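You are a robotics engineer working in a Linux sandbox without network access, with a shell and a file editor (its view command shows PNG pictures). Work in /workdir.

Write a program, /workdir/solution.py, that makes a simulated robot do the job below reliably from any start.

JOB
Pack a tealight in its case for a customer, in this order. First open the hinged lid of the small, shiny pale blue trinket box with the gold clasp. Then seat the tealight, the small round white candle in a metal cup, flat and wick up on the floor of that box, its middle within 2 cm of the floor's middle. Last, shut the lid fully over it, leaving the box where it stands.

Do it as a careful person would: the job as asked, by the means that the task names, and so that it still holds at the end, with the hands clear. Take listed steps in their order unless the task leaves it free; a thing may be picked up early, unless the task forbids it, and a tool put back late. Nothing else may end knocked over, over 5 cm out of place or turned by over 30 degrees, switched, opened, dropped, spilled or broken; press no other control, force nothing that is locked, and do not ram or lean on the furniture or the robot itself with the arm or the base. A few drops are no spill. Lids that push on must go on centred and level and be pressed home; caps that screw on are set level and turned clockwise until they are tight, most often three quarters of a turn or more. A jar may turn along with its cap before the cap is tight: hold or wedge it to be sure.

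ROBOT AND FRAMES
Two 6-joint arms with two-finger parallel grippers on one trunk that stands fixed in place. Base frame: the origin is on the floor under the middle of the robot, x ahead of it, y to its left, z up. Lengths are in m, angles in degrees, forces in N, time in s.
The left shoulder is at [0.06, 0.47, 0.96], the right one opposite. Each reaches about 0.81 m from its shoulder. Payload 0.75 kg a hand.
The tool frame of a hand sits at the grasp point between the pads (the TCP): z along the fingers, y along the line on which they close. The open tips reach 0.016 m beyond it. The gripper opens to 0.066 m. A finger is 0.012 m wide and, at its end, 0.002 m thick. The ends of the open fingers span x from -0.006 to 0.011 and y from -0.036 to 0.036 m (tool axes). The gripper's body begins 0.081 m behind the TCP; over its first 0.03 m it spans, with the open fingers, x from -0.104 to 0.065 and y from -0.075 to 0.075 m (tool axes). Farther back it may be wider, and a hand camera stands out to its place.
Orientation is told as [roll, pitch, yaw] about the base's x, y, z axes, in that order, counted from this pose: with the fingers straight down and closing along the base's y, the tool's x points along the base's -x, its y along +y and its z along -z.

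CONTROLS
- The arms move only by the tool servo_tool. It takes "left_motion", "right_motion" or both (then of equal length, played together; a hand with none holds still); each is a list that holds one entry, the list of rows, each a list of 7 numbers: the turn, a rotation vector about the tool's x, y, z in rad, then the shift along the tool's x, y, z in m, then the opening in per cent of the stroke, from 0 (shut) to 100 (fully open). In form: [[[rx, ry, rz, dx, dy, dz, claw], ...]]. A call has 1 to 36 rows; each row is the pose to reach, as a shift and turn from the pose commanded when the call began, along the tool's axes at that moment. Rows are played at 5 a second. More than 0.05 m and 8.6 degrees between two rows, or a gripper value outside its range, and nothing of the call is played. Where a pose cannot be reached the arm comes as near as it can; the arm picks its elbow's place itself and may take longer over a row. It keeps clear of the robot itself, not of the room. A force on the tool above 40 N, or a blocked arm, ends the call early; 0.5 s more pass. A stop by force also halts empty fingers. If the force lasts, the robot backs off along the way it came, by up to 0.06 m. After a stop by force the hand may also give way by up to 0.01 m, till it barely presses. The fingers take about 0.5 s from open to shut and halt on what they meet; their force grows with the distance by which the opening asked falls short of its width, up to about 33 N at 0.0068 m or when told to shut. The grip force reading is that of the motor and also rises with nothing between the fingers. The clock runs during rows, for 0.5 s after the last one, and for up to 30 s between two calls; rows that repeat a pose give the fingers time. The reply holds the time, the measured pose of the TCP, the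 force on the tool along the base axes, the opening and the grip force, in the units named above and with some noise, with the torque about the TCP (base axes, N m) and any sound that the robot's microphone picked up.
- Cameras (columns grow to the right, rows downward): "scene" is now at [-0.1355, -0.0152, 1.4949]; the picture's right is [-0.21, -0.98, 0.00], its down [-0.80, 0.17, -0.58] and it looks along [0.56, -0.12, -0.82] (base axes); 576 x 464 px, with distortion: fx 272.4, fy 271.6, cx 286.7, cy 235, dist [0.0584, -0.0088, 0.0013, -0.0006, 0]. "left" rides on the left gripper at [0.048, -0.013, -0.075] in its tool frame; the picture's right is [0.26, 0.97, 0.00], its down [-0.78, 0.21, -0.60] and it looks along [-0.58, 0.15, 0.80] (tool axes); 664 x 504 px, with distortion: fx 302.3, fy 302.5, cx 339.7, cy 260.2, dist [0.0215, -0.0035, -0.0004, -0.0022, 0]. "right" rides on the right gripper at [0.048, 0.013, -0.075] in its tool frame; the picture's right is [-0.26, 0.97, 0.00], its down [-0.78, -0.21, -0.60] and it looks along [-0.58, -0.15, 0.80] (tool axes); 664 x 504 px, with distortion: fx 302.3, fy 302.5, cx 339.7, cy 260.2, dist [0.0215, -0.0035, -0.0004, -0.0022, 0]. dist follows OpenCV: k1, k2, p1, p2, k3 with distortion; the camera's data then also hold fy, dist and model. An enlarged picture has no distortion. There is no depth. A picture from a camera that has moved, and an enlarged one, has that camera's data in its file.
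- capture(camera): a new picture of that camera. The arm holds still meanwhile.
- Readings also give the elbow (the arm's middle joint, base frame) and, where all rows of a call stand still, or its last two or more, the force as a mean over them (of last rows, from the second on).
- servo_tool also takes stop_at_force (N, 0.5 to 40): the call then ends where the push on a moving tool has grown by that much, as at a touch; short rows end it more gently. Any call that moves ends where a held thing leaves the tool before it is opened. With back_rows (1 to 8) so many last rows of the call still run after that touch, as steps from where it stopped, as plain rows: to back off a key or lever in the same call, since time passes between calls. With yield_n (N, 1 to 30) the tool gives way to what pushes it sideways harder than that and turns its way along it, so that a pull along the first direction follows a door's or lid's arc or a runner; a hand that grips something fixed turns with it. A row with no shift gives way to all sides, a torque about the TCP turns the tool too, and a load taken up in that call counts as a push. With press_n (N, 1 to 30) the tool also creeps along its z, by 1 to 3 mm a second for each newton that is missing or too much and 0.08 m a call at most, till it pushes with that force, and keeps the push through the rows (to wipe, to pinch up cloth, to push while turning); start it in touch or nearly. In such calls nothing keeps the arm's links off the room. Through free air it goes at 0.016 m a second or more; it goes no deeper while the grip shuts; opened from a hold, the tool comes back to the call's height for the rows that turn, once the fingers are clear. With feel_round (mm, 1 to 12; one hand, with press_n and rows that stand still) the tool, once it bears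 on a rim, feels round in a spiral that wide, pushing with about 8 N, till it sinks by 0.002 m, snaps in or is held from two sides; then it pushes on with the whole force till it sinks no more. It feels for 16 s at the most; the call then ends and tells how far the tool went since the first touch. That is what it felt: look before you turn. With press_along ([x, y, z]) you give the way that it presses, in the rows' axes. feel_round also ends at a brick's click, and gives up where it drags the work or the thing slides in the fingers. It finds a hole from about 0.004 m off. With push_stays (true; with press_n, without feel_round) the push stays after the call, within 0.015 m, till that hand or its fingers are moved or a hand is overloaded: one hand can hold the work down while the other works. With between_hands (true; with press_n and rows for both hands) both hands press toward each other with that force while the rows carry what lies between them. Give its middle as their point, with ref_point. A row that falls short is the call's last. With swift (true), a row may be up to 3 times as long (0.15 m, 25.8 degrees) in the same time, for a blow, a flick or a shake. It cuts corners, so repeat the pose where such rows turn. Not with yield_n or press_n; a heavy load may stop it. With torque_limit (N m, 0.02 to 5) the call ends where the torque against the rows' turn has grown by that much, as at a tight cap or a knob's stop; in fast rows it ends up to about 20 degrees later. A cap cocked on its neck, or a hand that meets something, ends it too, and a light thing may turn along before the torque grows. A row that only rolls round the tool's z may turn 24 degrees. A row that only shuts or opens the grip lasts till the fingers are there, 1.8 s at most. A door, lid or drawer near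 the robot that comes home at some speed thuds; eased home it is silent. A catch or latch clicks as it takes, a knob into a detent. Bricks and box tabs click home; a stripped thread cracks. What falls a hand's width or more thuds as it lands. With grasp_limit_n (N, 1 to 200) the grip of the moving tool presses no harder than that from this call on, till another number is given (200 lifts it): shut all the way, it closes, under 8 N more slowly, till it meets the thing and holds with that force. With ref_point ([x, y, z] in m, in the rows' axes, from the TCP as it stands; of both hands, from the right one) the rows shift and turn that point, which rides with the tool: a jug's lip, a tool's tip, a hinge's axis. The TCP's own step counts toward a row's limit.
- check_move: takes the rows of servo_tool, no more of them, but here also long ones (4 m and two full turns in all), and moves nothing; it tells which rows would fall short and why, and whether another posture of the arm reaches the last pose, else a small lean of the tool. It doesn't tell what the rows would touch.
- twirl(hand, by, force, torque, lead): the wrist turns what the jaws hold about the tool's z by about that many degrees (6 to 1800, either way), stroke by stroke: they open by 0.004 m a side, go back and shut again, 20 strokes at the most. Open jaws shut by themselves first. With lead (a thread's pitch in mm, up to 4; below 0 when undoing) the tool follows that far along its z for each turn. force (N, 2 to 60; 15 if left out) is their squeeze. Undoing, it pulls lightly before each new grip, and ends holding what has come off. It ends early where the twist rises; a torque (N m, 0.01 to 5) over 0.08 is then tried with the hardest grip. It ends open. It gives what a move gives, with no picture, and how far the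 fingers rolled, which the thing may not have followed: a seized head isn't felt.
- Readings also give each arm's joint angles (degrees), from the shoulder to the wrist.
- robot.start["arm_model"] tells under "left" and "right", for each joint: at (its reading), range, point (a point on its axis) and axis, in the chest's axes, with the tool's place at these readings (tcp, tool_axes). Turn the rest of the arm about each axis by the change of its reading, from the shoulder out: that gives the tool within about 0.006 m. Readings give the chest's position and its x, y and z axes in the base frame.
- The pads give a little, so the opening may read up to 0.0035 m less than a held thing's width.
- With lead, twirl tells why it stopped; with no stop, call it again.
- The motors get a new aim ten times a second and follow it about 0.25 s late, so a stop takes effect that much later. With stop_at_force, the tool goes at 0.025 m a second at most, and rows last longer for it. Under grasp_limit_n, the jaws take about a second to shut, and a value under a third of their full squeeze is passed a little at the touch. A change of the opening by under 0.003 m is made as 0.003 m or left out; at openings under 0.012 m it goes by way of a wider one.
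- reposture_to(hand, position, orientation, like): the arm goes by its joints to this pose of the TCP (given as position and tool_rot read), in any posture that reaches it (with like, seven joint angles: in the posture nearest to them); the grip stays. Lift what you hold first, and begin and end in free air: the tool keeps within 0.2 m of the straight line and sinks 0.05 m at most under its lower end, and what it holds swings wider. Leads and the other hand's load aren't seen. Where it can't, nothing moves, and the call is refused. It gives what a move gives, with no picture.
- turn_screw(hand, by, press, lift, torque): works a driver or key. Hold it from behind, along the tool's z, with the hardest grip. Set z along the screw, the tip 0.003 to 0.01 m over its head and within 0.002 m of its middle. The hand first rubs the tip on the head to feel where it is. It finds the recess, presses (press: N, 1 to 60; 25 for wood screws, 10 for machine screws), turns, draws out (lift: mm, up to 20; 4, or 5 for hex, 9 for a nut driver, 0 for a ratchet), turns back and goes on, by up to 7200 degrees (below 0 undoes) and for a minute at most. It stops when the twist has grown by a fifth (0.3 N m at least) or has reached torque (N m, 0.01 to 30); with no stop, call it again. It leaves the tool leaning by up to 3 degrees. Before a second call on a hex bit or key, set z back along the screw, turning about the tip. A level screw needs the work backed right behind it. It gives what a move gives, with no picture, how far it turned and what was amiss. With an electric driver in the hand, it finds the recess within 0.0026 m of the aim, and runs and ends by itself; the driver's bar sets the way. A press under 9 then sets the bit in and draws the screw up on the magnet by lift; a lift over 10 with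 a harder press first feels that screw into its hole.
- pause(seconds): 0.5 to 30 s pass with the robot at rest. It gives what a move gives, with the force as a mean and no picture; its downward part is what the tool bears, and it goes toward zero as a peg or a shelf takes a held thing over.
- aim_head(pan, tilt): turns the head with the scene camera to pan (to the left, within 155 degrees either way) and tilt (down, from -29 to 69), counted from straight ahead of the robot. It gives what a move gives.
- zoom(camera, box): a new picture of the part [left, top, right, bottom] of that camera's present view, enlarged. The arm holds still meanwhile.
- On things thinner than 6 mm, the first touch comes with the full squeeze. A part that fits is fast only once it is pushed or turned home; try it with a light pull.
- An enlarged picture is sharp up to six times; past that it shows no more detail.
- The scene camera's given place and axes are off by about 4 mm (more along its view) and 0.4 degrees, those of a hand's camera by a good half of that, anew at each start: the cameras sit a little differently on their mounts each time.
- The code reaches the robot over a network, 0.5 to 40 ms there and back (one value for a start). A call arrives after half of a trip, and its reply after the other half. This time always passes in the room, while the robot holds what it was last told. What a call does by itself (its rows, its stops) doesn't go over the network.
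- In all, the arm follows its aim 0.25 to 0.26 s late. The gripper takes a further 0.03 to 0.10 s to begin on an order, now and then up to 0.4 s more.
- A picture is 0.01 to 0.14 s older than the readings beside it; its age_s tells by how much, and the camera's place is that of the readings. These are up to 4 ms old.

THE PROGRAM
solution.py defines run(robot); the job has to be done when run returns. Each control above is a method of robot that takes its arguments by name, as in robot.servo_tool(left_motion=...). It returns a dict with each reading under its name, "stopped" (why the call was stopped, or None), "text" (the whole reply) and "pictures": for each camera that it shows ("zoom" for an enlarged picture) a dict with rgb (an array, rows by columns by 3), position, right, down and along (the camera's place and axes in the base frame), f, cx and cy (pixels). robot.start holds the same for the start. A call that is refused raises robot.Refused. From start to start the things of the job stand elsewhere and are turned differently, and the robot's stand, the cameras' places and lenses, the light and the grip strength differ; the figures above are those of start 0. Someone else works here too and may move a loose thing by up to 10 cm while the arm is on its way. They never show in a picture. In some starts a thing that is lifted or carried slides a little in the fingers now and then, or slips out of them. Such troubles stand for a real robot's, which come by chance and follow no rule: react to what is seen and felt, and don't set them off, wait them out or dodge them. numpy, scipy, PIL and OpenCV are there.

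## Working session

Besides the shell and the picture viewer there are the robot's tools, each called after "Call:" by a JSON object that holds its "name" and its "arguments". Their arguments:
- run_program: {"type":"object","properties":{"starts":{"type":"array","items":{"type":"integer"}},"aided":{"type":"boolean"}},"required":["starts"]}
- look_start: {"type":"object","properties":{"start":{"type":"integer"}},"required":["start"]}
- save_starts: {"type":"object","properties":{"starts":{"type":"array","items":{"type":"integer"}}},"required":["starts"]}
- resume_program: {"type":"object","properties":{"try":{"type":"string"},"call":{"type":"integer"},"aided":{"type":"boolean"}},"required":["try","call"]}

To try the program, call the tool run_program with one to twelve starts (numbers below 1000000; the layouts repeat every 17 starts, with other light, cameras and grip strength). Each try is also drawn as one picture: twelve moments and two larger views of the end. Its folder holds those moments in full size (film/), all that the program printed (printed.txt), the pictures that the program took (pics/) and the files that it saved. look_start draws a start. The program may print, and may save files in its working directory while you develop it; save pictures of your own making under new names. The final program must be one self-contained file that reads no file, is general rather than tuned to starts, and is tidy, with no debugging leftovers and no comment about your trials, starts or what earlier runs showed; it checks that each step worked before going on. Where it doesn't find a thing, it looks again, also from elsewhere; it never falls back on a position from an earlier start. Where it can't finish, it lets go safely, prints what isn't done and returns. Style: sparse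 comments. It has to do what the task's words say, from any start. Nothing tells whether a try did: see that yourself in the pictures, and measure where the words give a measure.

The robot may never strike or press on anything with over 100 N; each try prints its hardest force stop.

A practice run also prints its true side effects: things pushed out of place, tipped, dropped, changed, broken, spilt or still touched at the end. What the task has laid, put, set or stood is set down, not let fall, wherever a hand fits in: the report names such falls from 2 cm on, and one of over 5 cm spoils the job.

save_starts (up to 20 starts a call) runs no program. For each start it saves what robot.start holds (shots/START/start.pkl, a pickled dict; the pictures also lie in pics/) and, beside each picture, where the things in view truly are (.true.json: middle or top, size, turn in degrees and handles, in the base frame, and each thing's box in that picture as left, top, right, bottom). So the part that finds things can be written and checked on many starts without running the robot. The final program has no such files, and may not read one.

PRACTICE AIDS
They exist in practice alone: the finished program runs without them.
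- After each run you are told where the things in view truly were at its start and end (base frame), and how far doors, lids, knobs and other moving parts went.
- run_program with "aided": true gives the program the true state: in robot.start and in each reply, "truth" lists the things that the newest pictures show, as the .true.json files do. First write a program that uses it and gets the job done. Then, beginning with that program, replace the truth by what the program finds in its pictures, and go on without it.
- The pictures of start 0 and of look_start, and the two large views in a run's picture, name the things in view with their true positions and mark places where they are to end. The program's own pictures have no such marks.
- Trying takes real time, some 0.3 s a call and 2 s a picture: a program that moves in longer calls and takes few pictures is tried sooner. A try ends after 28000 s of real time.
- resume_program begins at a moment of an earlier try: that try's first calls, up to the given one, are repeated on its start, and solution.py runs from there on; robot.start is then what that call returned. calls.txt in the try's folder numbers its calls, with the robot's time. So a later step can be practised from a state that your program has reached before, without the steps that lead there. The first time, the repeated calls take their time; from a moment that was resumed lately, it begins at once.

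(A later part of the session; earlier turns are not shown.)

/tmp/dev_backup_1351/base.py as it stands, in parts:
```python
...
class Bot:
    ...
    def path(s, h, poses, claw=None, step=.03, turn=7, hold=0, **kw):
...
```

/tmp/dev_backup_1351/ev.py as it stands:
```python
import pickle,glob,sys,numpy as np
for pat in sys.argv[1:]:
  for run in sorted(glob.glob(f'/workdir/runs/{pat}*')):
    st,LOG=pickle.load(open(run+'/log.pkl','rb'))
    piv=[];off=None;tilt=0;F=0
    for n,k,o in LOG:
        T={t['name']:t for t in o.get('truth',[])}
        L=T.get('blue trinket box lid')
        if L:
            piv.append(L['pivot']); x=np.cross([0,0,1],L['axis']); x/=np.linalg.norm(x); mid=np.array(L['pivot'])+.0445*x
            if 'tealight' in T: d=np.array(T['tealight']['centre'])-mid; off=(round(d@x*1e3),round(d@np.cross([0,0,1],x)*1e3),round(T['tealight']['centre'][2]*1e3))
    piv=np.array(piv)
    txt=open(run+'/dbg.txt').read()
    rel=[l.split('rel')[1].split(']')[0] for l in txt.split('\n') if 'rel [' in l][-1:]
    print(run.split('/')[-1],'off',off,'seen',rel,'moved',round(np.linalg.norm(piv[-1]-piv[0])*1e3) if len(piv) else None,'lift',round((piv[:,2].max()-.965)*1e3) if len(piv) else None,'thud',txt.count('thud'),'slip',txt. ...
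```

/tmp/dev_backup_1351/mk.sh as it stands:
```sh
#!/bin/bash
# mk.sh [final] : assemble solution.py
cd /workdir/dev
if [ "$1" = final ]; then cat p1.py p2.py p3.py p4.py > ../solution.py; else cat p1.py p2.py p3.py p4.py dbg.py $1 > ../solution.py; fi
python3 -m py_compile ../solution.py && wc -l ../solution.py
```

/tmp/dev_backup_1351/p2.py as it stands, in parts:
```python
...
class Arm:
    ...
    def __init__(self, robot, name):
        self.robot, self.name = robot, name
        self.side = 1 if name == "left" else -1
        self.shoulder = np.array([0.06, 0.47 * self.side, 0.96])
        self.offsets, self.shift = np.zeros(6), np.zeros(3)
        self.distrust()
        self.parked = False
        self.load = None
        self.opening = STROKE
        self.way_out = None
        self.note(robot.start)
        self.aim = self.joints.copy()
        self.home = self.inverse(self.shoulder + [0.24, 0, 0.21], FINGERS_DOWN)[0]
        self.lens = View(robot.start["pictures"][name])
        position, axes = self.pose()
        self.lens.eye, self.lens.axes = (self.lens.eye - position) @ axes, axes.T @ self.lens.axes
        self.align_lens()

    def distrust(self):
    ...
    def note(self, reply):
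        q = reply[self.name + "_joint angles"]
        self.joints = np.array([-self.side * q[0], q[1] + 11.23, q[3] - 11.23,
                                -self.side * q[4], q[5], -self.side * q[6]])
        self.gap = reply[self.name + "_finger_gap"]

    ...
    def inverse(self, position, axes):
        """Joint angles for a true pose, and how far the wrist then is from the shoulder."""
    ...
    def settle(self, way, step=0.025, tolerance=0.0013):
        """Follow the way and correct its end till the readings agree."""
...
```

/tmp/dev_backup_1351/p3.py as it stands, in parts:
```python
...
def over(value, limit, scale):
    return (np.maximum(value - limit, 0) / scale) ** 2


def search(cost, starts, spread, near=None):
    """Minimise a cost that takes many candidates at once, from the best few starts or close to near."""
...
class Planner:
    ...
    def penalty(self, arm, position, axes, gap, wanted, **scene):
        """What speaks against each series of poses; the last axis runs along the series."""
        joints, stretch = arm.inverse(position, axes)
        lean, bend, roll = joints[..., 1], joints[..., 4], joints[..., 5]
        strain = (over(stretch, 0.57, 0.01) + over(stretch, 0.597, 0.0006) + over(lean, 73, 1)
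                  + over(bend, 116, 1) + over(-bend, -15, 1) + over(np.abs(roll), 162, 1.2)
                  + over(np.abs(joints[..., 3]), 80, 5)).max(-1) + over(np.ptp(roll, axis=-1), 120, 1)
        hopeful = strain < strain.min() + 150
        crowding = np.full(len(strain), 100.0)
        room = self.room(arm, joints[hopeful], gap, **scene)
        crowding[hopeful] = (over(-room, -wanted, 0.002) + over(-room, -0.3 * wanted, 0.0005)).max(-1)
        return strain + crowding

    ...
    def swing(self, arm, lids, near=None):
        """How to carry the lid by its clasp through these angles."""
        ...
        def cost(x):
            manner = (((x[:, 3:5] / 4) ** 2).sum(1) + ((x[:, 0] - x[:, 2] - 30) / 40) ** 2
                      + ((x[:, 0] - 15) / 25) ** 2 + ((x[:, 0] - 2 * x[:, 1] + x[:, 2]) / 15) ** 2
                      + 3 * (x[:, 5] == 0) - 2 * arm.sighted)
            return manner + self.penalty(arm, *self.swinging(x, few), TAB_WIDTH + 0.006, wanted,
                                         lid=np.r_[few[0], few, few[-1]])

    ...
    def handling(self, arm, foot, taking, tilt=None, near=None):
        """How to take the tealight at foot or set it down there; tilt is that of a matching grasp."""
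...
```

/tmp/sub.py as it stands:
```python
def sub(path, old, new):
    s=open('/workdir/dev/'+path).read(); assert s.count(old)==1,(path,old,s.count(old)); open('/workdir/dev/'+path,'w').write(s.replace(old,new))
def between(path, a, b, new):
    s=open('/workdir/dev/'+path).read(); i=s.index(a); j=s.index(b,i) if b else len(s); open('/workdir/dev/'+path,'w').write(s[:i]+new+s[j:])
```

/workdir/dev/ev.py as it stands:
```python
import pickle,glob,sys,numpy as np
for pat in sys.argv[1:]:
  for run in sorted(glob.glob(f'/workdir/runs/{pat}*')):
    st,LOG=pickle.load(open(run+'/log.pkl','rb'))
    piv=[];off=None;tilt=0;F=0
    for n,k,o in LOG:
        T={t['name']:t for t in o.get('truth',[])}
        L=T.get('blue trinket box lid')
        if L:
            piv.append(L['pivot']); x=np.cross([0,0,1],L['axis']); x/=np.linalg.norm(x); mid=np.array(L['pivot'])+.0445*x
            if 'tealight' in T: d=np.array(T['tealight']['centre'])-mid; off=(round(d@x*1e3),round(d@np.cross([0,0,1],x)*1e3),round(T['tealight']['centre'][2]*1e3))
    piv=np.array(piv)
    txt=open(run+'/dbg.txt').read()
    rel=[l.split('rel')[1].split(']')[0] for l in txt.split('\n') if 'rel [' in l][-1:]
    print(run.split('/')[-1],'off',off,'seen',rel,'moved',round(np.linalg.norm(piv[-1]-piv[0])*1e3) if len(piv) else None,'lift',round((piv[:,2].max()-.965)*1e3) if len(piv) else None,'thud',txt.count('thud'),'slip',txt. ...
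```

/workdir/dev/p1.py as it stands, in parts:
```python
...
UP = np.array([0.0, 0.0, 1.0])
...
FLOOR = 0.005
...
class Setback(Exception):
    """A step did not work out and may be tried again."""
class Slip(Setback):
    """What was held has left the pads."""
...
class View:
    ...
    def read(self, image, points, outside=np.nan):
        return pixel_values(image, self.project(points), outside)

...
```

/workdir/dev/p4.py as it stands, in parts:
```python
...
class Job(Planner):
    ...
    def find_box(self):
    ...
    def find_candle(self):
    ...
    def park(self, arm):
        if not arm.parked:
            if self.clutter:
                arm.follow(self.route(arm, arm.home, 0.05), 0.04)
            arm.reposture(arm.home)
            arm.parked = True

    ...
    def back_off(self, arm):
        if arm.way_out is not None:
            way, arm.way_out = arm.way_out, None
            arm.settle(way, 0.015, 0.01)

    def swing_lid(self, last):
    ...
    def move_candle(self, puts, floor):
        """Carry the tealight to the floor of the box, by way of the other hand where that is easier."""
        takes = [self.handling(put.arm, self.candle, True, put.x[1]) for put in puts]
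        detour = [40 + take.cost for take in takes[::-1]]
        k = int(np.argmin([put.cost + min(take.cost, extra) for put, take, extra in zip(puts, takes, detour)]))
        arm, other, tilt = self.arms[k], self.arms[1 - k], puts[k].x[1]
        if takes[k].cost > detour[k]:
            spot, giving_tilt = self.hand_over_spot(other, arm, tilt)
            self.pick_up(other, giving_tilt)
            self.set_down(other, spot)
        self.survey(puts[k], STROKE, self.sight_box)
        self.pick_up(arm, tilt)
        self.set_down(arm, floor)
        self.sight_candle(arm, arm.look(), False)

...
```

```bash
cd /workdir; cat > /tmp/sw.py <<'E'
import glob,re,sys
rows=[]
for run in sorted(sum([glob.glob(f'/workdir/runs/{p}*') for p in sys.argv[1:]],[])):
    try: L=open(run+'/dbg.txt').read().split('\n')
    except: continue
    lid=0
    for i,l in enumerate(L):
        m=re.search(r'sight_box.* lid ([-\d.]+)',l)
        if m: lid=float(m.group(1))
        m=re.search(r'PLAN (\w+) (-?\d+) \[(.*)\] stretch (.*)',l)
        if m:
            x=[float(v) for v in m.group(3).split()]
            nxt=[]
            for k in L[i+1:]:
                if 'PLAN' in k or 'box_near' in k: break
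                nxt.append(k)
            g=[k for k in nxt if 'grip' in k]
            if g and re.search(r'grip \w+ 0.02',g[0]):
                slip=[re.search(r'row (\d+)',k).group(1) for k in nxt if 'SETBACK stopped' in k]
                rows.append((105+x[2]-x[0],run.split('/')[-1],m.group(1),'open' if lid<50 else 'shut',m.group(2),x,m.group(4),slip))
for r in sorted(rows): print(round(r[0]),*r[1:])
E
python3 /tmp/sw.py 018 019 020 022 | cut -c1-130
```

```text
66 020_start80 right open -1 [-4.5, -24.5, -44.0, -1.0, -0.0, 180.0] 0.571 []
68 020_start75 right shut 6 [-21.1, -39.8, -57.8, -1.9, 0.3, 0.0] 0.58 []
68 018_start41 right open 6 [-22.1, -40.3, -58.7, -1.7, 0.3, 0.0] 0.579 []
68 020_start75 right open 6 [-22.2, -40.2, -58.8, -1.9, -0.4, 0.0] 0.579 []
69 018_start41 right shut 6 [-21.6, -39.9, -57.3, -1.9, 0.1, 0.0] 0.579 []
70 020_start70 right shut 4 [-17.5, -34.8, -52.7, -1.2, 0.3, 0.0] 0.573 []
71 022_start75 right open 7 [-21.4, -37.9, -55.3, -0.5, 0.4, 0.0] 0.584 []
72 022_start36 right shut 4 [-16.4, -32.6, -49.9, 0.1, -0.1, 0.0] 0.572 []
72 020_start74 right open 3 [-14.7, -32.2, -48.1, 0.2, -0.3, 180.0] 0.574 []
75 019_start56 right open 23 [-28.8, -48.8, -59.1, -2.1, -2.8, 0.0] 0.596 []
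75 019_start53 right open 4 [-18.3, -33.3, -48.1, -0.1, 0.1, 0.0] 0.572 []
76 018_start46 right shut -1 [-2.8, -17.6, -32.0, -0.8, 14.0, 180.0] 0.572 []
76 018_start36 right shut 3 [-16.4, -30.0, -44.9, 0.1, 0.0, 0.0] 0.572 []
77 020_start70 right open 4 [-18.3, -32.1, -46.2, 0.2, -0.1, 0.0] 0.573 []
78 022_start36 right open 4 [-18.0, -31.4, -44.8, 0.2, -0.2, 0.0] 0.572 []
80 020_start80 right shut -1 [-3.3, -15.8, -27.9, -1.2, 8.6, 180.0] 0.572 []
81 018_start46 right open -1 [-3.6, -15.8, -28.0, -0.6, 0.0, 180.0] 0.572 []
81 018_start36 right open 3 [-17.2, -28.4, -41.0, 0.0, -0.2, 0.0] 0.574 []
82 019_start58 right shut 5 [-19.7, -30.6, -43.2, -2.2, 0.0, 0.0] 0.578 ['23']
82 022_start39 right open 40 [-28.9, -36.9, -52.3, -0.1, -2.2, 0.0] 0.597 []
82 019_start53 right shut 3 [-16.4, -28.0, -39.1, -0.1, -0.1, 0.0] 0.573 []
88 019_start39 right shut 22 [-26.9, -31.3, -43.4, -0.0, -0.5, 0.0] 0.597 []
89 019_start73 right shut 24 [-27.5, -34.8, -43.8, -0.0, -4.0, 0.0] 0.597 []
93 019_start56 right shut 20 [-27.2, -38.6, -39.4, 12.0, -0.5, 0.0] 0.596 []
93 022_start39 right shut 38 [-27.5, -35.3, -39.2, -0.0, -4.6, 0.0] 0.597 []
93 018_start39 right open 14 [-26.6, -32.3, -38.3, -3.0, -1.3, 0.0] 0.593 []
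95 022_start75 right shut 8 [-20.4, -24.5, -30.4, -0.4, -0.6, 0.0] 0.584 []
101 018_start39 right shut 11 [-24.9, -30.4, -29.0, -15.7, -1.4, 0.0] 0.585 []
104 018_start34 right shut -1 [24.4, 24.2, 23.7, -0.0, -0.0, 180.0] 0.57 []
105 019_start39 right open 26 [-29.3, -30.4, -29.1, 0.0, -4.3, 0.0] 0.596 []
106 018_start34 right open -1 [22.9, 23.2, 23.7, 0.0, -0.2, 180.0] 0.571 []
106 019_start73 right open 24 [-29.1, -29.3, -27.9, 0.0, -2.8, 0.0] 0.596 []
107 022_start76 left open -1 [29.3, 30.8, 31.6, 0.3, 0.9, 180.0] 0.573 []
109 022_start76 left shut -1 [30.2, 32.2, 33.8, 0.2, 0.4, 180.0] 0.571 []
109 020_start76 left open -1 [26.7, 28.8, 30.5, 1.6, 0.9, 180.0] 0.573 ['19']
109 020_start76 left shut -1 [29.0, 30.9, 33.0, -0.2, 0.5, 180.0] 0.571 []
109 020_start76 left open -1 [27.7, 30.0, 32.0, -0.1, 0.6, 180.0] 0.573 []
112 018_start49 left shut 0 [34.7, 38.8, 42.0, 0.2, -0.8, 180.0] 0.571 []
116 018_start49 left open -1 [29.4, 34.9, 40.2, 0.5, -0.9, 180.0] 0.572 []
117 020_start66 left open -1 [28.2, 33.9, 39.9, 0.0, -1.1, 180.0] 0.572 []
118 020_start66 left shut 0 [29.3, 35.6, 42.3, -0.1, -0.5, 180.0] 0.57 []
118 018_start45 left open 0 [37.6, 44.8, 51.0, -0.1, 0.1, 180.0] 0.57 []
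119 018_start45 left shut 0 [36.2, 44.1, 50.6, 0.2, 0.2, 180.0] 0.571 []
124 019_start60 left open 0 [35.3, 44.8, 54.3, 0.3, -0.1, 180.0] 0.571 []
125 019_start60 left shut 0 [34.3, 44.6, 54.6, -0.0, -0.2, 180.0] 0.572 []
126 020_start77 left shut 0 [34.2, 45.3, 54.9, 0.2, -0.1, 180.0] 0.572 []
127 020_start71 left shut 0 [35.3, 46.1, 57.1, -0.0, -0.1, 180.0] 0.57 []
127 019_start64 right open 0 [36.7, 47.8, 58.6, -0.3, -0.4, 180.0] 0.57 []
127 020_start77 left open 0 [32.1, 43.2, 54.4, 0.4, -0.1, 180.0] 0.571 []
128 020_start71 left open 0 [33.7, 44.9, 56.6, 0.1, 0.0, 180.0] 0.571 []
129 019_start61 left shut 1 [36.7, 48.6, 60.6, -2.1, 0.2, 180.0] 0.572 []
129 019_start61 left open 1 [35.3, 47.4, 59.3, -17.1, 0.4, 180.0] 0.57 []
129 019_start64 right shut 1 [35.7, 47.7, 59.9, -0.2, -0.9, 180.0] 0.572 []
130 018_start50 right open 1 [41.1, 54.0, 65.8, -0.0, 0.4, 180.0] 0.572 []
130 018_start50 right shut 1 [43.1, 56.7, 68.1, 0.1, 0.9, 180.0] 0.573 []
132 022_start14 left open 1 [36.8, 50.4, 63.3, 0.3, -0.7, 180.0] 0.573 []
133 019_start65 left open 1 [36.5, 50.5, 64.2, -0.0, -0.8, 180.0] 0.571 []
133 022_start14 left shut 1 [38.0, 52.1, 65.9, -0.2, -0.8, 180.0] 0.571 ['29']
135 019_start65 left shut 1 [35.0, 50.0, 64.7, -14.0, -0.5, 180.0] 0.572 []
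135 020_start69 right open 2 [41.6, 56.9, 71.5, 0.2, 1.3, 180.0] 0.572 []
139 022_start74 left open 3 [47.2, 64.0, 80.9, 0.2, 2.5, 180.0] 0.574 []
141 020_start69 left shut 2 [38.7, 56.6, 74.4, -0.1, -0.9, 180.0] 0.571 []
143 022_start74 left shut 3 [44.0, 63.0, 82.1, -0.1, 3.3, 180.0] 0.577 ['24']
145 018_start38 left open 1 [10.9, 31.1, 50.5, -0.8, 1.3, 180.0] 0.572 ['18']
145 019_start55 left open 1 [11.1, 31.2, 50.8, -1.6, 0.5, 180.0] 0.572 []
146 022_start38 left open 1 [10.5, 30.5, 51.0, -0.8, 0.6, 180.0] 0.572 []
146 018_start38 left shut 1 [11.3, 32.5, 52.1, -1.8, 0.9, 180.0] 0.571 []
146 022_start38 left shut 1 [11.2, 33.0, 52.1, -0.5, 1.0, 180.0] 0.572 []
146 020_start74 left shut 3 [40.2, 60.7, 81.5, -0.2, 3.1, 180.0] 0.576 []
146 018_start38 left open 1 [10.6, 30.2, 52.1, -0.4, 0.3, 180.0] 0.573 []
147 022_start4 left open 1 [9.2, 31.0, 51.6, -1.0, 0.4, 180.0] 0.573 []
148 020_start58 left shut 6 [43.8, 66.1, 86.4, 0.2, 5.1, 180.0] 0.584 []
149 022_start4 left shut 2 [8.3, 31.4, 52.5, -0.5, 0.7, 180.0] 0.571 []
150 019_start55 left shut 2 [8.7, 31.4, 53.2, -1.3, -0.2, 180.0] 0.571 []
150 020_start75 left open 7 [40.3, 61.6, 84.9, -0.2, 5.3, 180.0] 0.586 ['17']
150 020_start58 left open 7 [39.4, 62.5, 84.7, 0.3, 5.2, 180.0] 0.586 []
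150 019_start58 left open 7 [39.4, 61.9, 84.9, 0.3, 5.2, 180.0] 0.586 []
151 022_start75 left open 7 [39.1, 62.0, 85.3, -0.0, 4.7, 180.0] 0.587 ['16']
```

```bash
cd /workdir; for r in runs/018* runs/019* runs/020* runs/022*; do s=${r##*start}; echo "$((s%17)) ${r##*/} $(grep -c 'spot (' $r/dbg.txt) $(grep -A1 'sight_box 0' $r/dbg.txt | grep -B0 PLAN | grep -v ' 180\. *\]' | awk '{print $0}' | grep -oE 'PLAN.*' | awk '{printf "%s/%s/%s  ", $2,$3,$NF}')"; done | sort -n
```

```text
0 018_start34 1 right/6/0.491  
1 020_start69 0 left/25/0.596  
2 018_start36 1 right/3/0.574  right/11/0.587  right/12/0.585  right/3/0.572  
2 019_start53 1 right/4/0.572  right/6/0.59  right/3/0.573  
2 020_start70 1 right/4/0.573  right/7/0.589  right/4/0.573  
2 022_start36 1 right/4/0.572  right/9/0.587  right/4/0.572  
3 020_start71 0 left/6/0.573  
4 018_start38 0 left/3/0.579  
4 019_start55 0 left/3/0.576  
4 022_start38 0 left/4/0.577  
4 022_start4 0 left/3/0.577  
5 018_start39 0 right/22/0.597  right/23/0.596  right/14/0.593  left/63/0.591  right/11/0.585  
5 019_start39 0 right/26/0.596  left/10/0.584  right/22/0.597  
5 019_start56 0 right/23/0.596  left/13/0.589  right/20/0.596  
5 019_start73 0 right/24/0.596  left/19/0.592  right/24/0.597  
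5 022_start39 0 right/40/0.597  left/14/0.585  right/38/0.597  
6 020_start74 0 left/17/0.595  right/5/0.584  
6 022_start74 0 left/27/0.597  left/29/0.597  right/6/0.586  
7 018_start41 1 right/6/0.579  right/13/0.59  right/6/0.579  
7 019_start58 1 right/21/0.593  right/5/0.578  
7 020_start58 1 right/34/0.591  
7 020_start75 1 right/6/0.579  right/10/0.59  right/6/0.58  
7 022_start75 1 right/7/0.584  right/11/0.59  right/8/0.584  
8 020_start76 0 left/4/0.535  
8 022_start76 0 left/7/0.54  
9 019_start60 0 left/13/0.56  
9 020_start77 0 left/7/0.575  
10 019_start61 0 left/4/0.578  
11 018_start45 0 left/4/0.571  
12 018_start46 0 left/13/0.589  
12 020_start80 0 left/18/0.59  
13 019_start64 1 right/5/0.572  
14 019_start65 0 left/4/0.58  
14 022_start14 0 left/9/0.578  
15 018_start49 0 left/4/0.556  
15 020_start66 0 left/4/0.553  
16 018_start50 0 right/5/0.572  
```

```bash
cd /workdir/dev; python3 - <<'E'
import sys; sys.path.insert(0,'/tmp')
from sub import *
sub('p2.py','''        self.way_out = None
        self.note(robot.start)''','''        self.way_out = None
        self.caution = 1
        self.note(robot.start)''')
sub('p2.py','''                self.aim = self.joints
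                raise (Slip if "left the tool" in reply["stopped"] else Setback)(reply["stopped"])
''','''                self.aim = self.joints
                if "left the tool" in reply["stopped"]:
                    raise Slip(reply["stopped"])
                # Near full stretch, joint friction alone can read as a force that stops the arm.
                self.caution += 6
                raise Setback(reply["stopped"])
''')
sub('p3.py','''        strain = (over(stretch, 0.57, 0.01) + over(stretch, 0.597, 0.0006) + over(lean, 73, 1)
''','''        strain = (arm.caution * over(stretch, 0.57, 0.01) + over(stretch, 0.597, 0.0006) + over(lean, 73, 1)
''')
sub('p3.py','''                      + 3 * (x[:, 5] == 0) - 2 * arm.sighted)''','''                      + over(x[:, 2] - x[:, 0], 20, 7) + 3 * (x[:, 5] == 0) - 2 * arm.sighted)''')
E
bash mk.sh
```

```text
1246 ../solution.py
```

Call:
{"name": "run_program", "arguments": {"starts": [74,75,38,14,69,50,23,21], "aided": true}}

```text
start 74: the program ran to its end; ended at 165 s after 82 calls; force stops 3, the hardest at 40 N; side effects: none; picture: runs/023_start74/film.png
truly, at the start (base frame, m): blue trinket box lid middle [0.388, -0.066, 0.971], turned to -0.0 degrees (shut 0.0, open 105.0); tealight middle [0.402, 0.273, 0.928], turned 149.0 degrees; blue trinket box middle [0.388, -0.066, 0.942], turned 158.0 degrees; purple gift box lid middle [0.642, 0.22, 1.036], turned to 0.1 degrees (shut 0.0, open 115.0); gift box middle [0.648, 0.22, 0.977], turned -90.0 degrees
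truly, at the end (base frame, m): blue trinket box lid middle [0.39, -0.065, 0.971], turned to -0.0 degrees (shut 0.0, open 105.0); tealight middle [0.389, -0.066, 0.933], turned -165.0 degrees; trinket blue top [0.39, -0.065, 0.925], turned 159.0 degrees; orange-handled panda mug middle [0.66, 0.395, 0.96], turned -90.0 degrees; purple gift box lid middle [0.642, 0.22, 1.036], turned to 0.1 degrees (shut 0.0, open 115.0)
truly, parts that move: blue trinket box lid turns from 0 (shut) to 105 (open) degrees: -0 at the start, -0 to 105 on the way, -0 at the end; purple gift box lid turns from 0 (shut) to 115 (open) degrees: 0.1 at the start, 0.1 to 0.1 on the way, 0.1 at the end
Setback: stopped in row 7 (left hand): the force on the tool passed its limit at 40 N (the readings are from after the stop); the commanded pose is now the measured one.
Setback: stopped in row 3 (left hand): the force on the tool passed its limit at 40 N (the readings are from after the stop); the commanded pose is now the measured one.
Setback: stopped in row 3 (left hand): the force on the tool passed its limit at 40 N (the readings are from after the stop); the commanded pose is now the measured one.
The tealight is packed and the lid is shut.

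start 75: the program ran to its end; ended at 191 s after 86 calls; force stops 0; side effects: none; picture: runs/023_start75/film.png
truly, at the start (base frame, m): blue trinket box lid middle [0.454, -0.083, 0.971], turned to -0.0 degrees (shut 0.0, open 105.0); tealight middle [0.365, 0.212, 0.928], turned -147.0 degrees; blue trinket box middle [0.454, -0.083, 0.942], turned 176.0 degrees; purple gift box lid middle [0.605, 0.17, 1.036], turned to 0.1 degrees (shut 0.0, open 115.0); gift box middle [0.611, 0.17, 0.977], turned -90.0 degrees
truly, at the end (base frame, m): blue trinket box lid middle [0.456, -0.085, 0.971], turned to -0.0 degrees (shut 0.0, open 105.0); tealight middle [0.455, -0.091, 0.933], turned 81.0 degrees; trinket blue top [0.455, -0.085, 0.925], turned 176.0 degrees; orange-handled panda mug middle [0.623, 0.345, 0.96], turned -90.0 degrees; sponge middle [0.62, -0.3, 0.936]; artificial tulip middle [0.636, 0.766, 0.935], turned -90.0 degrees; purple gift box lid middle [0.605, 0.17, 1.036], turned to 0.1 degrees (shut 0.0, open 115.0)
truly, parts that move: blue trinket box lid turns from 0 (shut) to 105 (open) degrees: -0 at the start, -0 to 105 on the way, -0 at the end; purple gift box lid turns from 0 (shut) to 115 (open) degrees: 0.1 at the start, 0.1 to 0.1 on the way, 0.1 at the end; spray bottle trigger turns from 0 (shut) to 20 (open) degrees: -0 at the start, -0 to -0 on the way, -0 at the end
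The tealight is packed and the lid is shut.

start 38: the program ran to its end; ended at 148 s after 73 calls; force stops 0; side effects: none; picture: runs/023_start38/film.png
truly, at the start (base frame, m): blue trinket box lid middle [0.429, 0.05, 0.971], turned to -0.0 degrees (shut 0.0, open 105.0); tealight middle [0.347, 0.192, 0.928], turned -44.0 degrees; purple gift box lid middle [0.561, 0.17, 1.036], turned to 0.1 degrees (shut 0.0, open 115.0); blue trinket box middle [0.429, 0.05, 0.942], turned 172.0 degrees; gift box middle [0.567, 0.17, 0.977], turned -90.0 degrees; sponge middle [0.57, -0.3, 0.936]; orange-handled panda mug middle [0.579, 0.345, 0.96], turned -90.0 degrees; water jug middle [0.65, -0.56, 1.005], turned 110.0 degrees; spray bottle trigger middle [0.693, -0.33, 1.145], turned to -0.0 degrees (shut 0.0, open 20.0)
truly, at the end (base frame, m): blue trinket box lid middle [0.43, 0.051, 0.971], turned to -0.0 degrees (shut 0.0, open 105.0); orange-handled panda mug middle [0.579, 0.345, 0.96], turned -90.0 degrees; sponge middle [0.57, -0.3, 0.936]; water jug middle [0.65, -0.56, 1.005], turned 110.0 degrees; artificial tulip middle [0.586, 0.766, 0.935], turned -90.0 degrees; purple gift box lid middle [0.561, 0.17, 1.036], turned to 0.1 degrees (shut 0.0, open 115.0); spray bottle trigger middle [0.693, -0.33, 1.145], turned to -0.0 degrees (shut 0.0, open 20.0); gift box middle [0.567, 0.17, 0.977], turned -90.0 degrees
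truly, parts that move: blue trinket box lid turns from 0 (shut) to 105 (open) degrees: -0 at the start, -0 to 101.9 on the way, -0 at the end; purple gift box lid turns from 0 (shut) to 115 (open) degrees: 0.1 at the start, 0.1 to 0.1 on the way, 0.1 at the end; spray bottle trigger turns from 0 (shut) to 20 (open) degrees: -0 at the start, -0 to -0 on the way, -0 at the end
Setback: stopped in row 23 (left hand): the held thing left the tool; the commanded pose is now the measured one.
The tealight is packed and the lid is shut.

start 14: the program ran to its end; ended at 148 s after 70 calls; force stops 0; side effects: none; picture: runs/023_start14/film.png
truly, at the start (base frame, m): blue trinket box lid middle [0.428, -0.012, 0.971], turned to -0.0 degrees (shut 0.0, open 105.0); tealight middle [0.471, 0.17, 0.928], turned 116.0 degrees; blue trinket box middle [0.428, -0.012, 0.942], turned -101.0 degrees; purple gift box lid middle [0.639, 0.12, 1.036], turned to 0.1 degrees (shut 0.0, open 115.0); gift box middle [0.645, 0.12, 0.977], turned -90.0 degrees
truly, at the end (base frame, m): blue trinket box lid middle [0.429, -0.011, 0.971], turned to -0.0 degrees (shut 0.0, open 105.0)
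truly, parts that move: blue trinket box lid turns from 0 (shut) to 105 (open) degrees: -0 at the start, -0 to 105 on the way, -0 at the end; purple gift box lid turns from 0 (shut) to 115 (open) degrees: 0.1 at the start, 0.1 to 0.1 on the way, 0.1 at the end
The tealight is packed and the lid is shut.

start 69: the program ran to its end; ended at 169 s after 79 calls; force stops 0; side effects: none; picture: runs/023_start69/film.png
truly, at the start (base frame, m): blue trinket box lid middle [0.457, -0.035, 0.971], turned to -0.0 degrees (shut 0.0, open 105.0); tealight middle [0.584, 0.269, 0.928], turned -102.0 degrees; blue trinket box middle [0.457, -0.035, 0.942], turned -107.0 degrees
truly, at the end (base frame, m): blue trinket box lid middle [0.462, -0.035, 0.971], turned to -0.0 degrees (shut 0.0, open 105.0)
truly, parts that move: blue trinket box lid turns from 0 (shut) to 105 (open) degrees: -0 at the start, -0 to 102.4 on the way, -0 at the end; purple gift box lid turns from 0 (shut) to 115 (open) degrees: 0.1 at the start, 0.1 to 0.1 on the way, 0.1 at the end; spray bottle trigger turns from 0 (shut) to 20 (open) degrees: -0 at the start, -0 to -0 on the way, -0 at the end
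Setback: the tealight is not where it was.
The tealight is packed and the lid is shut.

start 50: the program ran to its end; ended at 160 s after 72 calls; force stops 0; side effects: none; picture: runs/023_start50/film.png
truly, at the start (base frame, m): blue trinket box lid middle [0.436, -0.067, 0.971], turned to -0.0 degrees (shut 0.0, open 105.0); tealight middle [0.3, 0.126, 0.928], turned -21.0 degrees; blue trinket box middle [0.436, -0.067, 0.942], turned -116.0 degrees; purple gift box lid middle [0.59, 0.27, 1.036], turned to 0.1 degrees (shut 0.0, open 115.0); orange-handled panda mug middle [0.608, 0.445, 0.96], turned -90.0 degrees; gift box middle [0.596, 0.27, 0.977], turned -90.0 degrees; sponge middle [0.62, -0.2, 0.936]
truly, at the end (base frame, m): blue trinket box lid middle [0.439, -0.069, 0.971], turned to -0.0 degrees (shut 0.0, open 105.0); purple gift box lid middle [0.59, 0.27, 1.036], turned to 0.1 degrees (shut 0.0, open 115.0); orange-handled panda mug middle [0.608, 0.445, 0.96], turned -90.0 degrees; gift box middle [0.596, 0.27, 0.977], turned -90.0 degrees; water jug middle [0.7, -0.46, 1.005], turned 110.0 degrees
truly, parts that move: blue trinket box lid turns from 0 (shut) to 105 (open) degrees: -0 at the start, -0 to 105 on the way, -0 at the end; purple gift box lid turns from 0 (shut) to 115 (open) degrees: 0.1 at the start, 0.1 to 0.1 on the way, 0.1 at the end; spray bottle trigger turns from 0 (shut) to 20 (open) degrees: -0 at the start, -0 to -0 on the way, -0 at the end
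The tealight is packed and the lid is shut.

start 23: the program ran to its end; ended at 283 s after 129 calls; force stops 2, the hardest at 40 N; side effects: none; picture: runs/023_start23/film.png
truly, at the start (base frame, m): blue trinket box lid middle [0.388, -0.066, 0.971], turned to -0.0 degrees (shut 0.0, open 105.0); tealight middle [0.402, 0.273, 0.928], turned 149.0 degrees; blue trinket box middle [0.388, -0.066, 0.942], turned 158.0 degrees; purple gift box lid middle [0.642, 0.22, 1.036], turned to 0.1 degrees (shut 0.0, open 115.0); gift box middle [0.648, 0.22, 0.977], turned -90.0 degrees
truly, at the end (base frame, m): blue trinket box lid middle [0.389, -0.066, 0.971], turned to -0.0 degrees (shut 0.0, open 105.0); tealight middle [0.39, -0.067, 0.933], turned 166.0 degrees; orange-handled panda mug middle [0.66, 0.395, 0.96], turned -90.0 degrees; purple gift box lid middle [0.642, 0.22, 1.036], turned to 0.1 degrees (shut 0.0, open 115.0)
truly, parts that move: blue trinket box lid turns from 0 (shut) to 105 (open) degrees: -0 at the start, -0 to 105 on the way, -0 at the end; purple gift box lid turns from 0 (shut) to 115 (open) degrees: 0.1 at the start, 0.1 to 0.1 on the way, 0.1 at the end
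Setback: stopped in row 2 (left hand): the force on the tool passed its limit at 40 N (the readings are from after the stop); the commanded pose is now the measured one.
Setback: stopped in row 3 (left hand): the force on the tool passed its limit at 40 N (the readings are from after the stop); the commanded pose is now the measured one.
The tealight is packed and the lid is shut.

start 21: the program ran to its end; ended at 144 s after 66 calls; force stops 0; side effects: none; picture: runs/023_start21/film.png
truly, at the start (base frame, m): blue trinket box lid middle [0.429, 0.05, 0.971], turned to -0.0 degrees (shut 0.0, open 105.0); tealight middle [0.347, 0.192, 0.928], turned -44.0 degrees; purple gift box lid middle [0.561, 0.17, 1.036], turned to 0.1 degrees (shut 0.0, open 115.0); blue trinket box middle [0.429, 0.05, 0.942], turned 172.0 degrees; gift box middle [0.567, 0.17, 0.977], turned -90.0 degrees; sponge middle [0.57, -0.3, 0.936]; orange-handled panda mug middle [0.579, 0.345, 0.96], turned -90.0 degrees; water jug middle [0.65, -0.56, 1.005], turned 110.0 degrees; spray bottle trigger middle [0.693, -0.33, 1.145], turned to -0.0 degrees (shut 0.0, open 20.0)
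truly, at the end (base frame, m): blue trinket box lid middle [0.429, 0.047, 0.971], turned to -0.0 degrees (shut 0.0, open 105.0); orange-handled panda mug middle [0.579, 0.345, 0.96], turned -90.0 degrees; sponge middle [0.57, -0.3, 0.936]; water jug middle [0.65, -0.56, 1.005], turned 110.0 degrees; artificial tulip middle [0.586, 0.766, 0.935], turned -90.0 degrees; purple gift box lid middle [0.561, 0.17, 1.036], turned to 0.1 degrees (shut 0.0, open 115.0); spray bottle trigger middle [0.693, -0.33, 1.145], turned to -0.0 degrees (shut 0.0, open 20.0); gift box middle [0.567, 0.17, 0.977], turned -90.0 degrees
truly, parts that move: blue trinket box lid turns from 0 (shut) to 105 (open) degrees: -0 at the start, -0 to 105 on the way, -0 at the end; purple gift box lid turns from 0 (shut) to 115 (open) degrees: 0.1 at the start, 0.1 to 0.1 on the way, 0.1 at the end; spray bottle trigger turns from 0 (shut) to 20 (open) degrees: -0 at the start, -0 to -0 on the way, -0 at the end
The tealight is packed and the lid is shut.
```

```bash
cd /workdir; python3 dev/ev.py 023; for r in 023_start74 023_start23; do echo == $r; grep -B8 -A3 "SETBACK stopped" runs/$r/dbg.txt | grep -v '!!' | cut -c1-200; done
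```

```text
023_start14 off (-5, 2, 933) seen [' [-1.7  2.1  5. '] moved 2 lift 0 thud 1 slip 0 sb 0
023_start21 off (-3, 0, 933) seen [' [-3.9  0.6  5. '] moved 3 lift 0 thud 0 slip 0 sb 0
023_start23 off (0, -1, 933) seen [' [-1.  -1.6  5. '] moved 1 lift 0 thud 0 slip 2 sb 2
023_start38 off (-1, -1, 933) seen [' [-1.2  0.3  5. '] moved 1 lift 0 thud 1 slip 1 sb 1
023_start50 off (-6, -1, 933) seen [' [-5.1 -1.2  5. '] moved 4 lift 0 thud 0 slip 0 sb 0
023_start69 off (-6, 1, 933) seen [' [-1.3  0.5  5. '] moved 5 lift 0 thud 0 slip 0 sb 1
023_start74 off (-1, 1, 933) seen [' [-2.   0.4  5. '] moved 2 lift 0 thud 1 slip 3 sb 3
023_start75 off (-6, 0, 933) seen [' [-5.9  0.   5. '] moved 2 lift 0 thud 1 slip 0 sb 0
== 023_start74
[ 88.6 c45] sight_box 0  0.96/55 lid 104.6 1.0 l shift [ 2.3 -0.8 -0.2] dq [ 1.1  0.2  0.  -2.4 -0.2  0.3]
[ 88.6 c45] PLAN left 20 [-106.1   23.8    3.     5.3   -0.5    0.7] stretch 0.597
[ 90.5 c46]   follow 0.012 miss [ 1.  -0.4  1.6] z 967.8 dq [ 0.1  0.  -0.3 -0.1 -0.  -0.1] gap 0.037 F [4.4, -5.7, 6.4]
[ 92.2 c47]   follow 0.005 miss [0.1 0.8 0.3] z 945.8 dq [ 0.  -0.2  0.3 -0.  -0.   0. ] gap 0.037 F [-9.4, 14.0, 0.7]
[ 93.2 c48]   follow 0.005 miss [-0.6 -0.2  0.6] z 943.1 dq [ 0.  -0.   0.  -0.4  0.   0.1] gap 0.0372 F [17.5, -22.3, 17.5]
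[ 94.1 c49]   follow 0.005 miss [-0.3  0.2  4. ] z 943.5 dq [ 0.  -0.5  0.3 -0.2 -0.1  0.1] gap 0.037 F [20.0, -27.4, 7.2]
[ 95.4 c50] open 0.046 0.0458
[ 97.1 c51] SETBACK stopped in row 7 (left hand): the force on the tool passed its limit at 40 N (the readings are from after the stop); the commanded pose is now the measured one
[ 98.2 c52] open 0.046 0.0461
[ 99.3 c53] SETBACK stopped in row 3 (left hand): the force on the tool passed its limit at 40 N (the readings are from after the stop); the commanded pose is now the measured one
[100.4 c54] open 0.046 0.0461
[101.5 c55] SETBACK stopped in row 3 (left hand): the force on the tool passed its limit at 40 N (the readings are from after the stop); the commanded pose is now the measured one
[102.7 c56] open 0.046 0.0461
[108.8 c59] box_near  0.80/208 lid 104.6 (array([392.2, -70.7, 920. ]), 68.3)
[108.8 c61] candle_in True  0.98/60 wick 0.86 [394.9 -72.6 925. ]
== 023_start23
[ 88.3 c40] grip left 0.037 12.5
[ 90.2 c42] sight_load  0.95/37 wick 0.68 (array([ 2.3,  0.2, 12.5]), array([-20.7,  -0.6, -53.4])) gap 0.037
[100.7 c45] sight_load  0.90/38 wick 0.66 (array([ 2.7,  0.4, 12.1]), array([-19.2,   1. , -54. ])) gap 0.037
[100.7 c45] sight_box 0  0.90/54 lid 104.8 2.3 l shift [ 1.   1.5 -0.5] dq [ 0.7  0.  -0.1 -1.  -0.  -1.8]
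[100.7 c45] PLAN left 23 [-106.1   24.6    3.9    5.2    3.    -5.2] stretch 0.597
[102.6 c46]   follow 0.012 miss [ 1.8 -0.1 -1. ] z 964.4 dq [ 0.   1.1 -1.9  0.4  1.1 -0.2] gap 0.037 F [-19.9, 27.2, -7.3]
[103.8 c47]   follow 0.012 miss [-0.4  0.  -7.3] z 958.1 dq [-0.1  1.1 -0.8  0.2  0.7 -0.2] gap 0.037 F [8.0, -13.4, -0.8]
[104.8 c48] SETBACK stopped in row 2 (left hand): the force on the tool passed its limit at 40 N (the readings are from after the stop); the commanded pose is now the measured one
[104.8 c48]   follow 0.012 miss [-0.6  0.7 -6.7] z 958.7 dq [ 0.   0.7 -0.1 -0.1  0.4  0.1] gap 0.037 F [-10.4, 13.5, -4.5]
[105.9 c49] SETBACK stopped in row 3 (left hand): the force on the tool passed its limit at 40 N (the readings are from after the stop); the commanded pose is now the measured one
[114.2 c53] sight_load  0.95/39 wick 0.63 (array([ 2.3,  0.5, 12.7]), array([-19.7,   0.6, -53.8])) gap 0.037
[114.2 c53] PLAN left 0 [-108.9   19.7    1.    -0.4   -0.1   -0.2] stretch 0.439
[116.2 c54]   follow 0.012 miss [-0.8 -0.9 -0.4] z 955.5 dq [ 0.   0.2 -0.1 -0.3  0.3  0.3] gap 0.037 F [2.9, -0.8, 6.6]
```

```bash
cd /workdir; cat > /tmp/choice.py <<'E'
import pickle,glob,sys,numpy as np
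src=''.join(open(f'/workdir/dev/p{i}.py').read() for i in (1,2,3,4))
exec(src)
np.set_printoptions(suppress=True,precision=1)
class Fake:
    Refused=KeyError
    def __init__(s,st,log): s.start=st; s.log=list(log)
    def __getattr__(s,n):
        def f(**k):
            a,b,o=s.log.pop(0); assert a==n,(a,n); return o
        return f
seen={}
for run in sorted(glob.glob('/workdir/runs/01[89]*')+glob.glob('/workdir/runs/02[023]*')):
    seen[int(run.split('start')[1])%17]=run
for L in sorted(seen):
    st,LOG=pickle.load(open(seen[L]+'/log.pkl','rb'))
    j=Job(Fake(st,LOG))
    for a in j.arms: j.park(a)
    j.find_box(); j.find_candle()
    sw=[j.swing(a,np.linspace(0,104,34)) for a in j.arms]
    j.box=j.box._replace(lid=104.)
    floor=j.box.position+UP*FLOOR
    puts=[j.handling(a,floor,False) for a in j.arms]
    takes=[j.handling(p.arm,j.candle,True,p.x[1]) for p in puts]
    f=lambda ps:' '.join(f'{min(p.cost,9999):5.0f}/{p.arm.inverse(p.position,p.axes)[1].max():.3f}' for p in ps)
    print(f'{L:2d} swing',f(sw),' put',f(puts),' take',f(takes),flush=True)
E
python3 /tmp/choice.py
```

```text
 0 swing    84/0.598     1/0.569  put   287/0.605     4/0.498  take     0/0.538   330/0.601
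 1 swing     5/0.576     4/0.573  put    24/0.597     9/0.587  take     0/0.526  9999/0.694
 2 swing   101/0.603     6/0.572  put    67/0.597    11/0.590  take     0/0.445  2282/0.620
 3 swing     2/0.571    51/0.597  put     6/0.577    82/0.587  take     0/0.465     0/0.567
 4 swing     6/0.577   142/0.576  put     6/0.554   294/0.605  take     0/0.453    41/0.597
 5 swing   478/0.609    48/0.597  put    11/0.586   290/0.605  take     0/0.472   649/0.603
 6 swing     6/0.577     6/0.573  put    21/0.595     8/0.581  take     0/0.495  1752/0.616
 7 swing     9/0.584     8/0.578  put   118/0.582    12/0.592  take     0/0.390   103/0.597
 8 swing     1/0.571    81/0.598  put     5/0.529   305/0.576  take     0/0.469   393/0.605
 9 swing     2/0.570  4283/0.637  put     6/0.575    13/0.596  take     0/0.548  3375/0.627
10 swing     2/0.572     8/0.582  put     6/0.572    13/0.586  take     0/0.485    78/0.597
11 swing     2/0.571    23/0.597  put     5/0.572   258/0.604  take     0/0.431    93/0.597
12 swing     3/0.572     1/0.574  put     9/0.582     4/0.568  take     0/0.463    14/0.590
13 swing    91/0.597     3/0.572  put   296/0.605     7/0.574  take     0/0.501    73/0.597
14 swing     3/0.571     4/0.574  put     8/0.576     8/0.583  take     0/0.493   110/0.597
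15 swing     1/0.571     3/0.572  put     4/0.554     8/0.573  take     0/0.372  2661/0.624
16 swing     4/0.573     3/0.573  put    22/0.592     6/0.568  take     0/0.455    13/0.589
```

```bash
cd /workdir/dev; python3 - <<'E'
import sys; sys.path.insert(0,'/tmp')
from sub import *
sub('p4.py','''        detour = [40 + take.cost for take in takes[::-1]]
        k = int(np.argmin([put.cost + min(take.cost, extra) for put, take, extra in zip(puts, takes, detour)]))
''','''        detour = [18 + take.cost for take in takes[::-1]]
        k = int(np.argmin([2 * put.cost + min(take.cost, extra) for put, take, extra in zip(puts, takes, detour)]))
''')
sub('p4.py','''        if arm.way_out is not None:
            way, arm.way_out = arm.way_out, None
            arm.settle(way, 0.015, 0.01)
''','''        way, arm.way_out = arm.way_out, arm.way_out[1:]
        if len(way):
            arm.settle(way, 0.015, 0.01)
        arm.way_out = []
''')
sub('p2.py','''        self.way_out = None
''','''        self.way_out = []
''')
E
bash mk.sh
```

```text
1247 ../solution.py
```

Call:
{"name": "run_program", "arguments": {"starts": [74,23,6,69,18,35], "aided": true}}

```text
start 74: the program ran to its end; ended at 203 s after 93 calls; force stops 0; side effects: none; picture: runs/024_start74/film.png
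truly, at the start (base frame, m): blue trinket box lid middle [0.388, -0.066, 0.971], turned to -0.0 degrees (shut 0.0, open 105.0); tealight middle [0.402, 0.273, 0.928], turned 149.0 degrees; blue trinket box middle [0.388, -0.066, 0.942], turned 158.0 degrees; purple gift box lid middle [0.642, 0.22, 1.036], turned to 0.1 degrees (shut 0.0, open 115.0); gift box middle [0.648, 0.22, 0.977], turned -90.0 degrees
truly, at the end (base frame, m): blue trinket box lid middle [0.387, -0.068, 0.971], turned to -0.0 degrees (shut 0.0, open 105.0); tealight middle [0.387, -0.069, 0.933], turned -41.0 degrees; orange-handled panda mug middle [0.66, 0.395, 0.96], turned -90.0 degrees; purple gift box lid middle [0.642, 0.22, 1.036], turned to 0.1 degrees (shut 0.0, open 115.0)
truly, parts that move: blue trinket box lid turns from 0 (shut) to 105 (open) degrees: -0 at the start, -0 to 105 on the way, -0 at the end; purple gift box lid turns from 0 (shut) to 115 (open) degrees: 0.1 at the start, 0.1 to 0.1 on the way, 0.1 at the end; spray bottle trigger turns from 0 (shut) to 20 (open) degrees: -0 at the start, -0 to -0 on the way, -0 at the end
The tealight is packed and the lid is shut.

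start 23: the program ran to its end; ended at 213 s after 96 calls; force stops 0; side effects: none; picture: runs/024_start23/film.png
truly, at the start (base frame, m): blue trinket box lid middle [0.388, -0.066, 0.971], turned to -0.0 degrees (shut 0.0, open 105.0); tealight middle [0.402, 0.273, 0.928], turned 149.0 degrees; blue trinket box middle [0.388, -0.066, 0.942], turned 158.0 degrees; purple gift box lid middle [0.642, 0.22, 1.036], turned to 0.1 degrees (shut 0.0, open 115.0); gift box middle [0.648, 0.22, 0.977], turned -90.0 degrees
truly, at the end (base frame, m): blue trinket box lid middle [0.389, -0.066, 0.971], turned to -0.0 degrees (shut 0.0, open 105.0); orange-handled panda mug middle [0.66, 0.395, 0.96], turned -90.0 degrees; purple gift box lid middle [0.642, 0.22, 1.036], turned to 0.1 degrees (shut 0.0, open 115.0)
truly, parts that move: blue trinket box lid turns from 0 (shut) to 105 (open) degrees: -0 at the start, -0 to 105 on the way, -0 at the end; purple gift box lid turns from 0 (shut) to 115 (open) degrees: 0.1 at the start, 0.1 to 0.1 on the way, 0.1 at the end
The tealight is packed and the lid is shut.

start 6: the program ran to its end; ended at 206 s after 92 calls; force stops 0; side effects: none; picture: runs/024_start6/film.png
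truly, at the start (base frame, m): blue trinket box lid middle [0.388, -0.066, 0.971], turned to -0.0 degrees (shut 0.0, open 105.0); tealight middle [0.402, 0.273, 0.928], turned 149.0 degrees; blue trinket box middle [0.388, -0.066, 0.942], turned 158.0 degrees; purple gift box lid middle [0.642, 0.22, 1.036], turned to 0.1 degrees (shut 0.0, open 115.0); gift box middle [0.648, 0.22, 0.977], turned -90.0 degrees
truly, at the end (base frame, m): blue trinket box lid middle [0.388, -0.067, 0.971], turned to -0.0 degrees (shut 0.0, open 105.0); tealight middle [0.386, -0.069, 0.933], turned -82.0 degrees; trinket blue top [0.388, -0.068, 0.925], turned 158.0 degrees; orange-handled panda mug middle [0.66, 0.395, 0.96], turned -90.0 degrees; purple gift box lid middle [0.642, 0.22, 1.036], turned to 0.1 degrees (shut 0.0, open 115.0)
truly, parts that move: blue trinket box lid turns from 0 (shut) to 105 (open) degrees: -0 at the start, -0 to 105 on the way, -0 at the end; purple gift box lid turns from 0 (shut) to 115 (open) degrees: 0.1 at the start, 0.1 to 0.1 on the way, 0.1 at the end; spray bottle trigger turns from 0 (shut) to 20 (open) degrees: -0 at the start, -0 to -0 on the way, -0 at the end
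Setback: stopped in row 24 (right hand): the held thing left the tool; the commanded pose is now the measured one.
The tealight is packed and the lid is shut.

start 69: the program ran to its end; ended at 330 s after 151 calls; force stops 0; side effects: none; picture: runs/024_start69/film.png
truly, at the start (base frame, m): blue trinket box lid middle [0.457, -0.035, 0.971], turned to -0.0 degrees (shut 0.0, open 105.0); tealight middle [0.584, 0.269, 0.928], turned -102.0 degrees; blue trinket box middle [0.457, -0.035, 0.942], turned -107.0 degrees
truly, at the end (base frame, m): blue trinket box lid middle [0.464, -0.038, 0.971], turned to -0.0 degrees (shut 0.0, open 105.0); tealight middle [0.466, -0.037, 0.933], turned -139.0 degrees
truly, parts that move: blue trinket box lid turns from 0 (shut) to 105 (open) degrees: -0 at the start, -0 to 105 on the way, -0 at the end; purple gift box lid turns from 0 (shut) to 115 (open) degrees: 0.1 at the start, 0.1 to 0.1 on the way, 0.1 at the end; spray bottle trigger turns from 0 (shut) to 20 (open) degrees: -0 at the start, -0 to -0 on the way, -0 at the end
Setback: stopped in row 19 (right hand): the held thing left the tool; the commanded pose is now the measured one.
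Setback: stopped in row 7 (left hand): the held thing left the tool; the commanded pose is now the measured one.
Setback: the left hand did not get where it was sent.
The tealight is packed and the lid is shut.

start 18: the program ran to its end; ended at 149 s after 72 calls; force stops 0; side effects: none; picture: runs/024_start18/film.png
truly, at the start (base frame, m): blue trinket box lid middle [0.457, -0.035, 0.971], turned to -0.0 degrees (shut 0.0, open 105.0); tealight middle [0.584, 0.269, 0.928], turned -102.0 degrees; blue trinket box middle [0.457, -0.035, 0.942], turned -107.0 degrees
truly, at the end (base frame, m): blue trinket box lid middle [0.46, -0.037, 0.971], turned to -0.0 degrees (shut 0.0, open 105.0)
truly, parts that move: blue trinket box lid turns from 0 (shut) to 105 (open) degrees: -0 at the start, -0 to 102.3 on the way, -0 at the end; purple gift box lid turns from 0 (shut) to 115 (open) degrees: 0.1 at the start, 0.1 to 0.1 on the way, 0.1 at the end; spray bottle trigger turns from 0 (shut) to 20 (open) degrees: -0 at the start, -0 to -0 on the way, -0 at the end
The tealight is packed and the lid is shut.

start 35: the program ran to its end; ended at 157 s after 77 calls; force stops 0; side effects: none; picture: runs/024_start35/film.png
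truly, at the start (base frame, m): blue trinket box lid middle [0.457, -0.035, 0.971], turned to -0.0 degrees (shut 0.0, open 105.0); tealight middle [0.584, 0.269, 0.928], turned -102.0 degrees; blue trinket box middle [0.457, -0.035, 0.942], turned -107.0 degrees
truly, at the end (base frame, m): blue trinket box lid middle [0.456, -0.032, 0.971], turned to -0.0 degrees (shut 0.0, open 105.0)
truly, parts that move: blue trinket box lid turns from 0 (shut) to 105 (open) degrees: -0 at the start, -0 to 105 on the way, -0 at the end; purple gift box lid turns from 0 (shut) to 115 (open) degrees: 0.1 at the start, 0.1 to 0.1 on the way, 0.1 at the end; spray bottle trigger turns from 0 (shut) to 20 (open) degrees: -0 at the start, -0 to -0 on the way, -0 at the end
The tealight is packed and the lid is shut.
```

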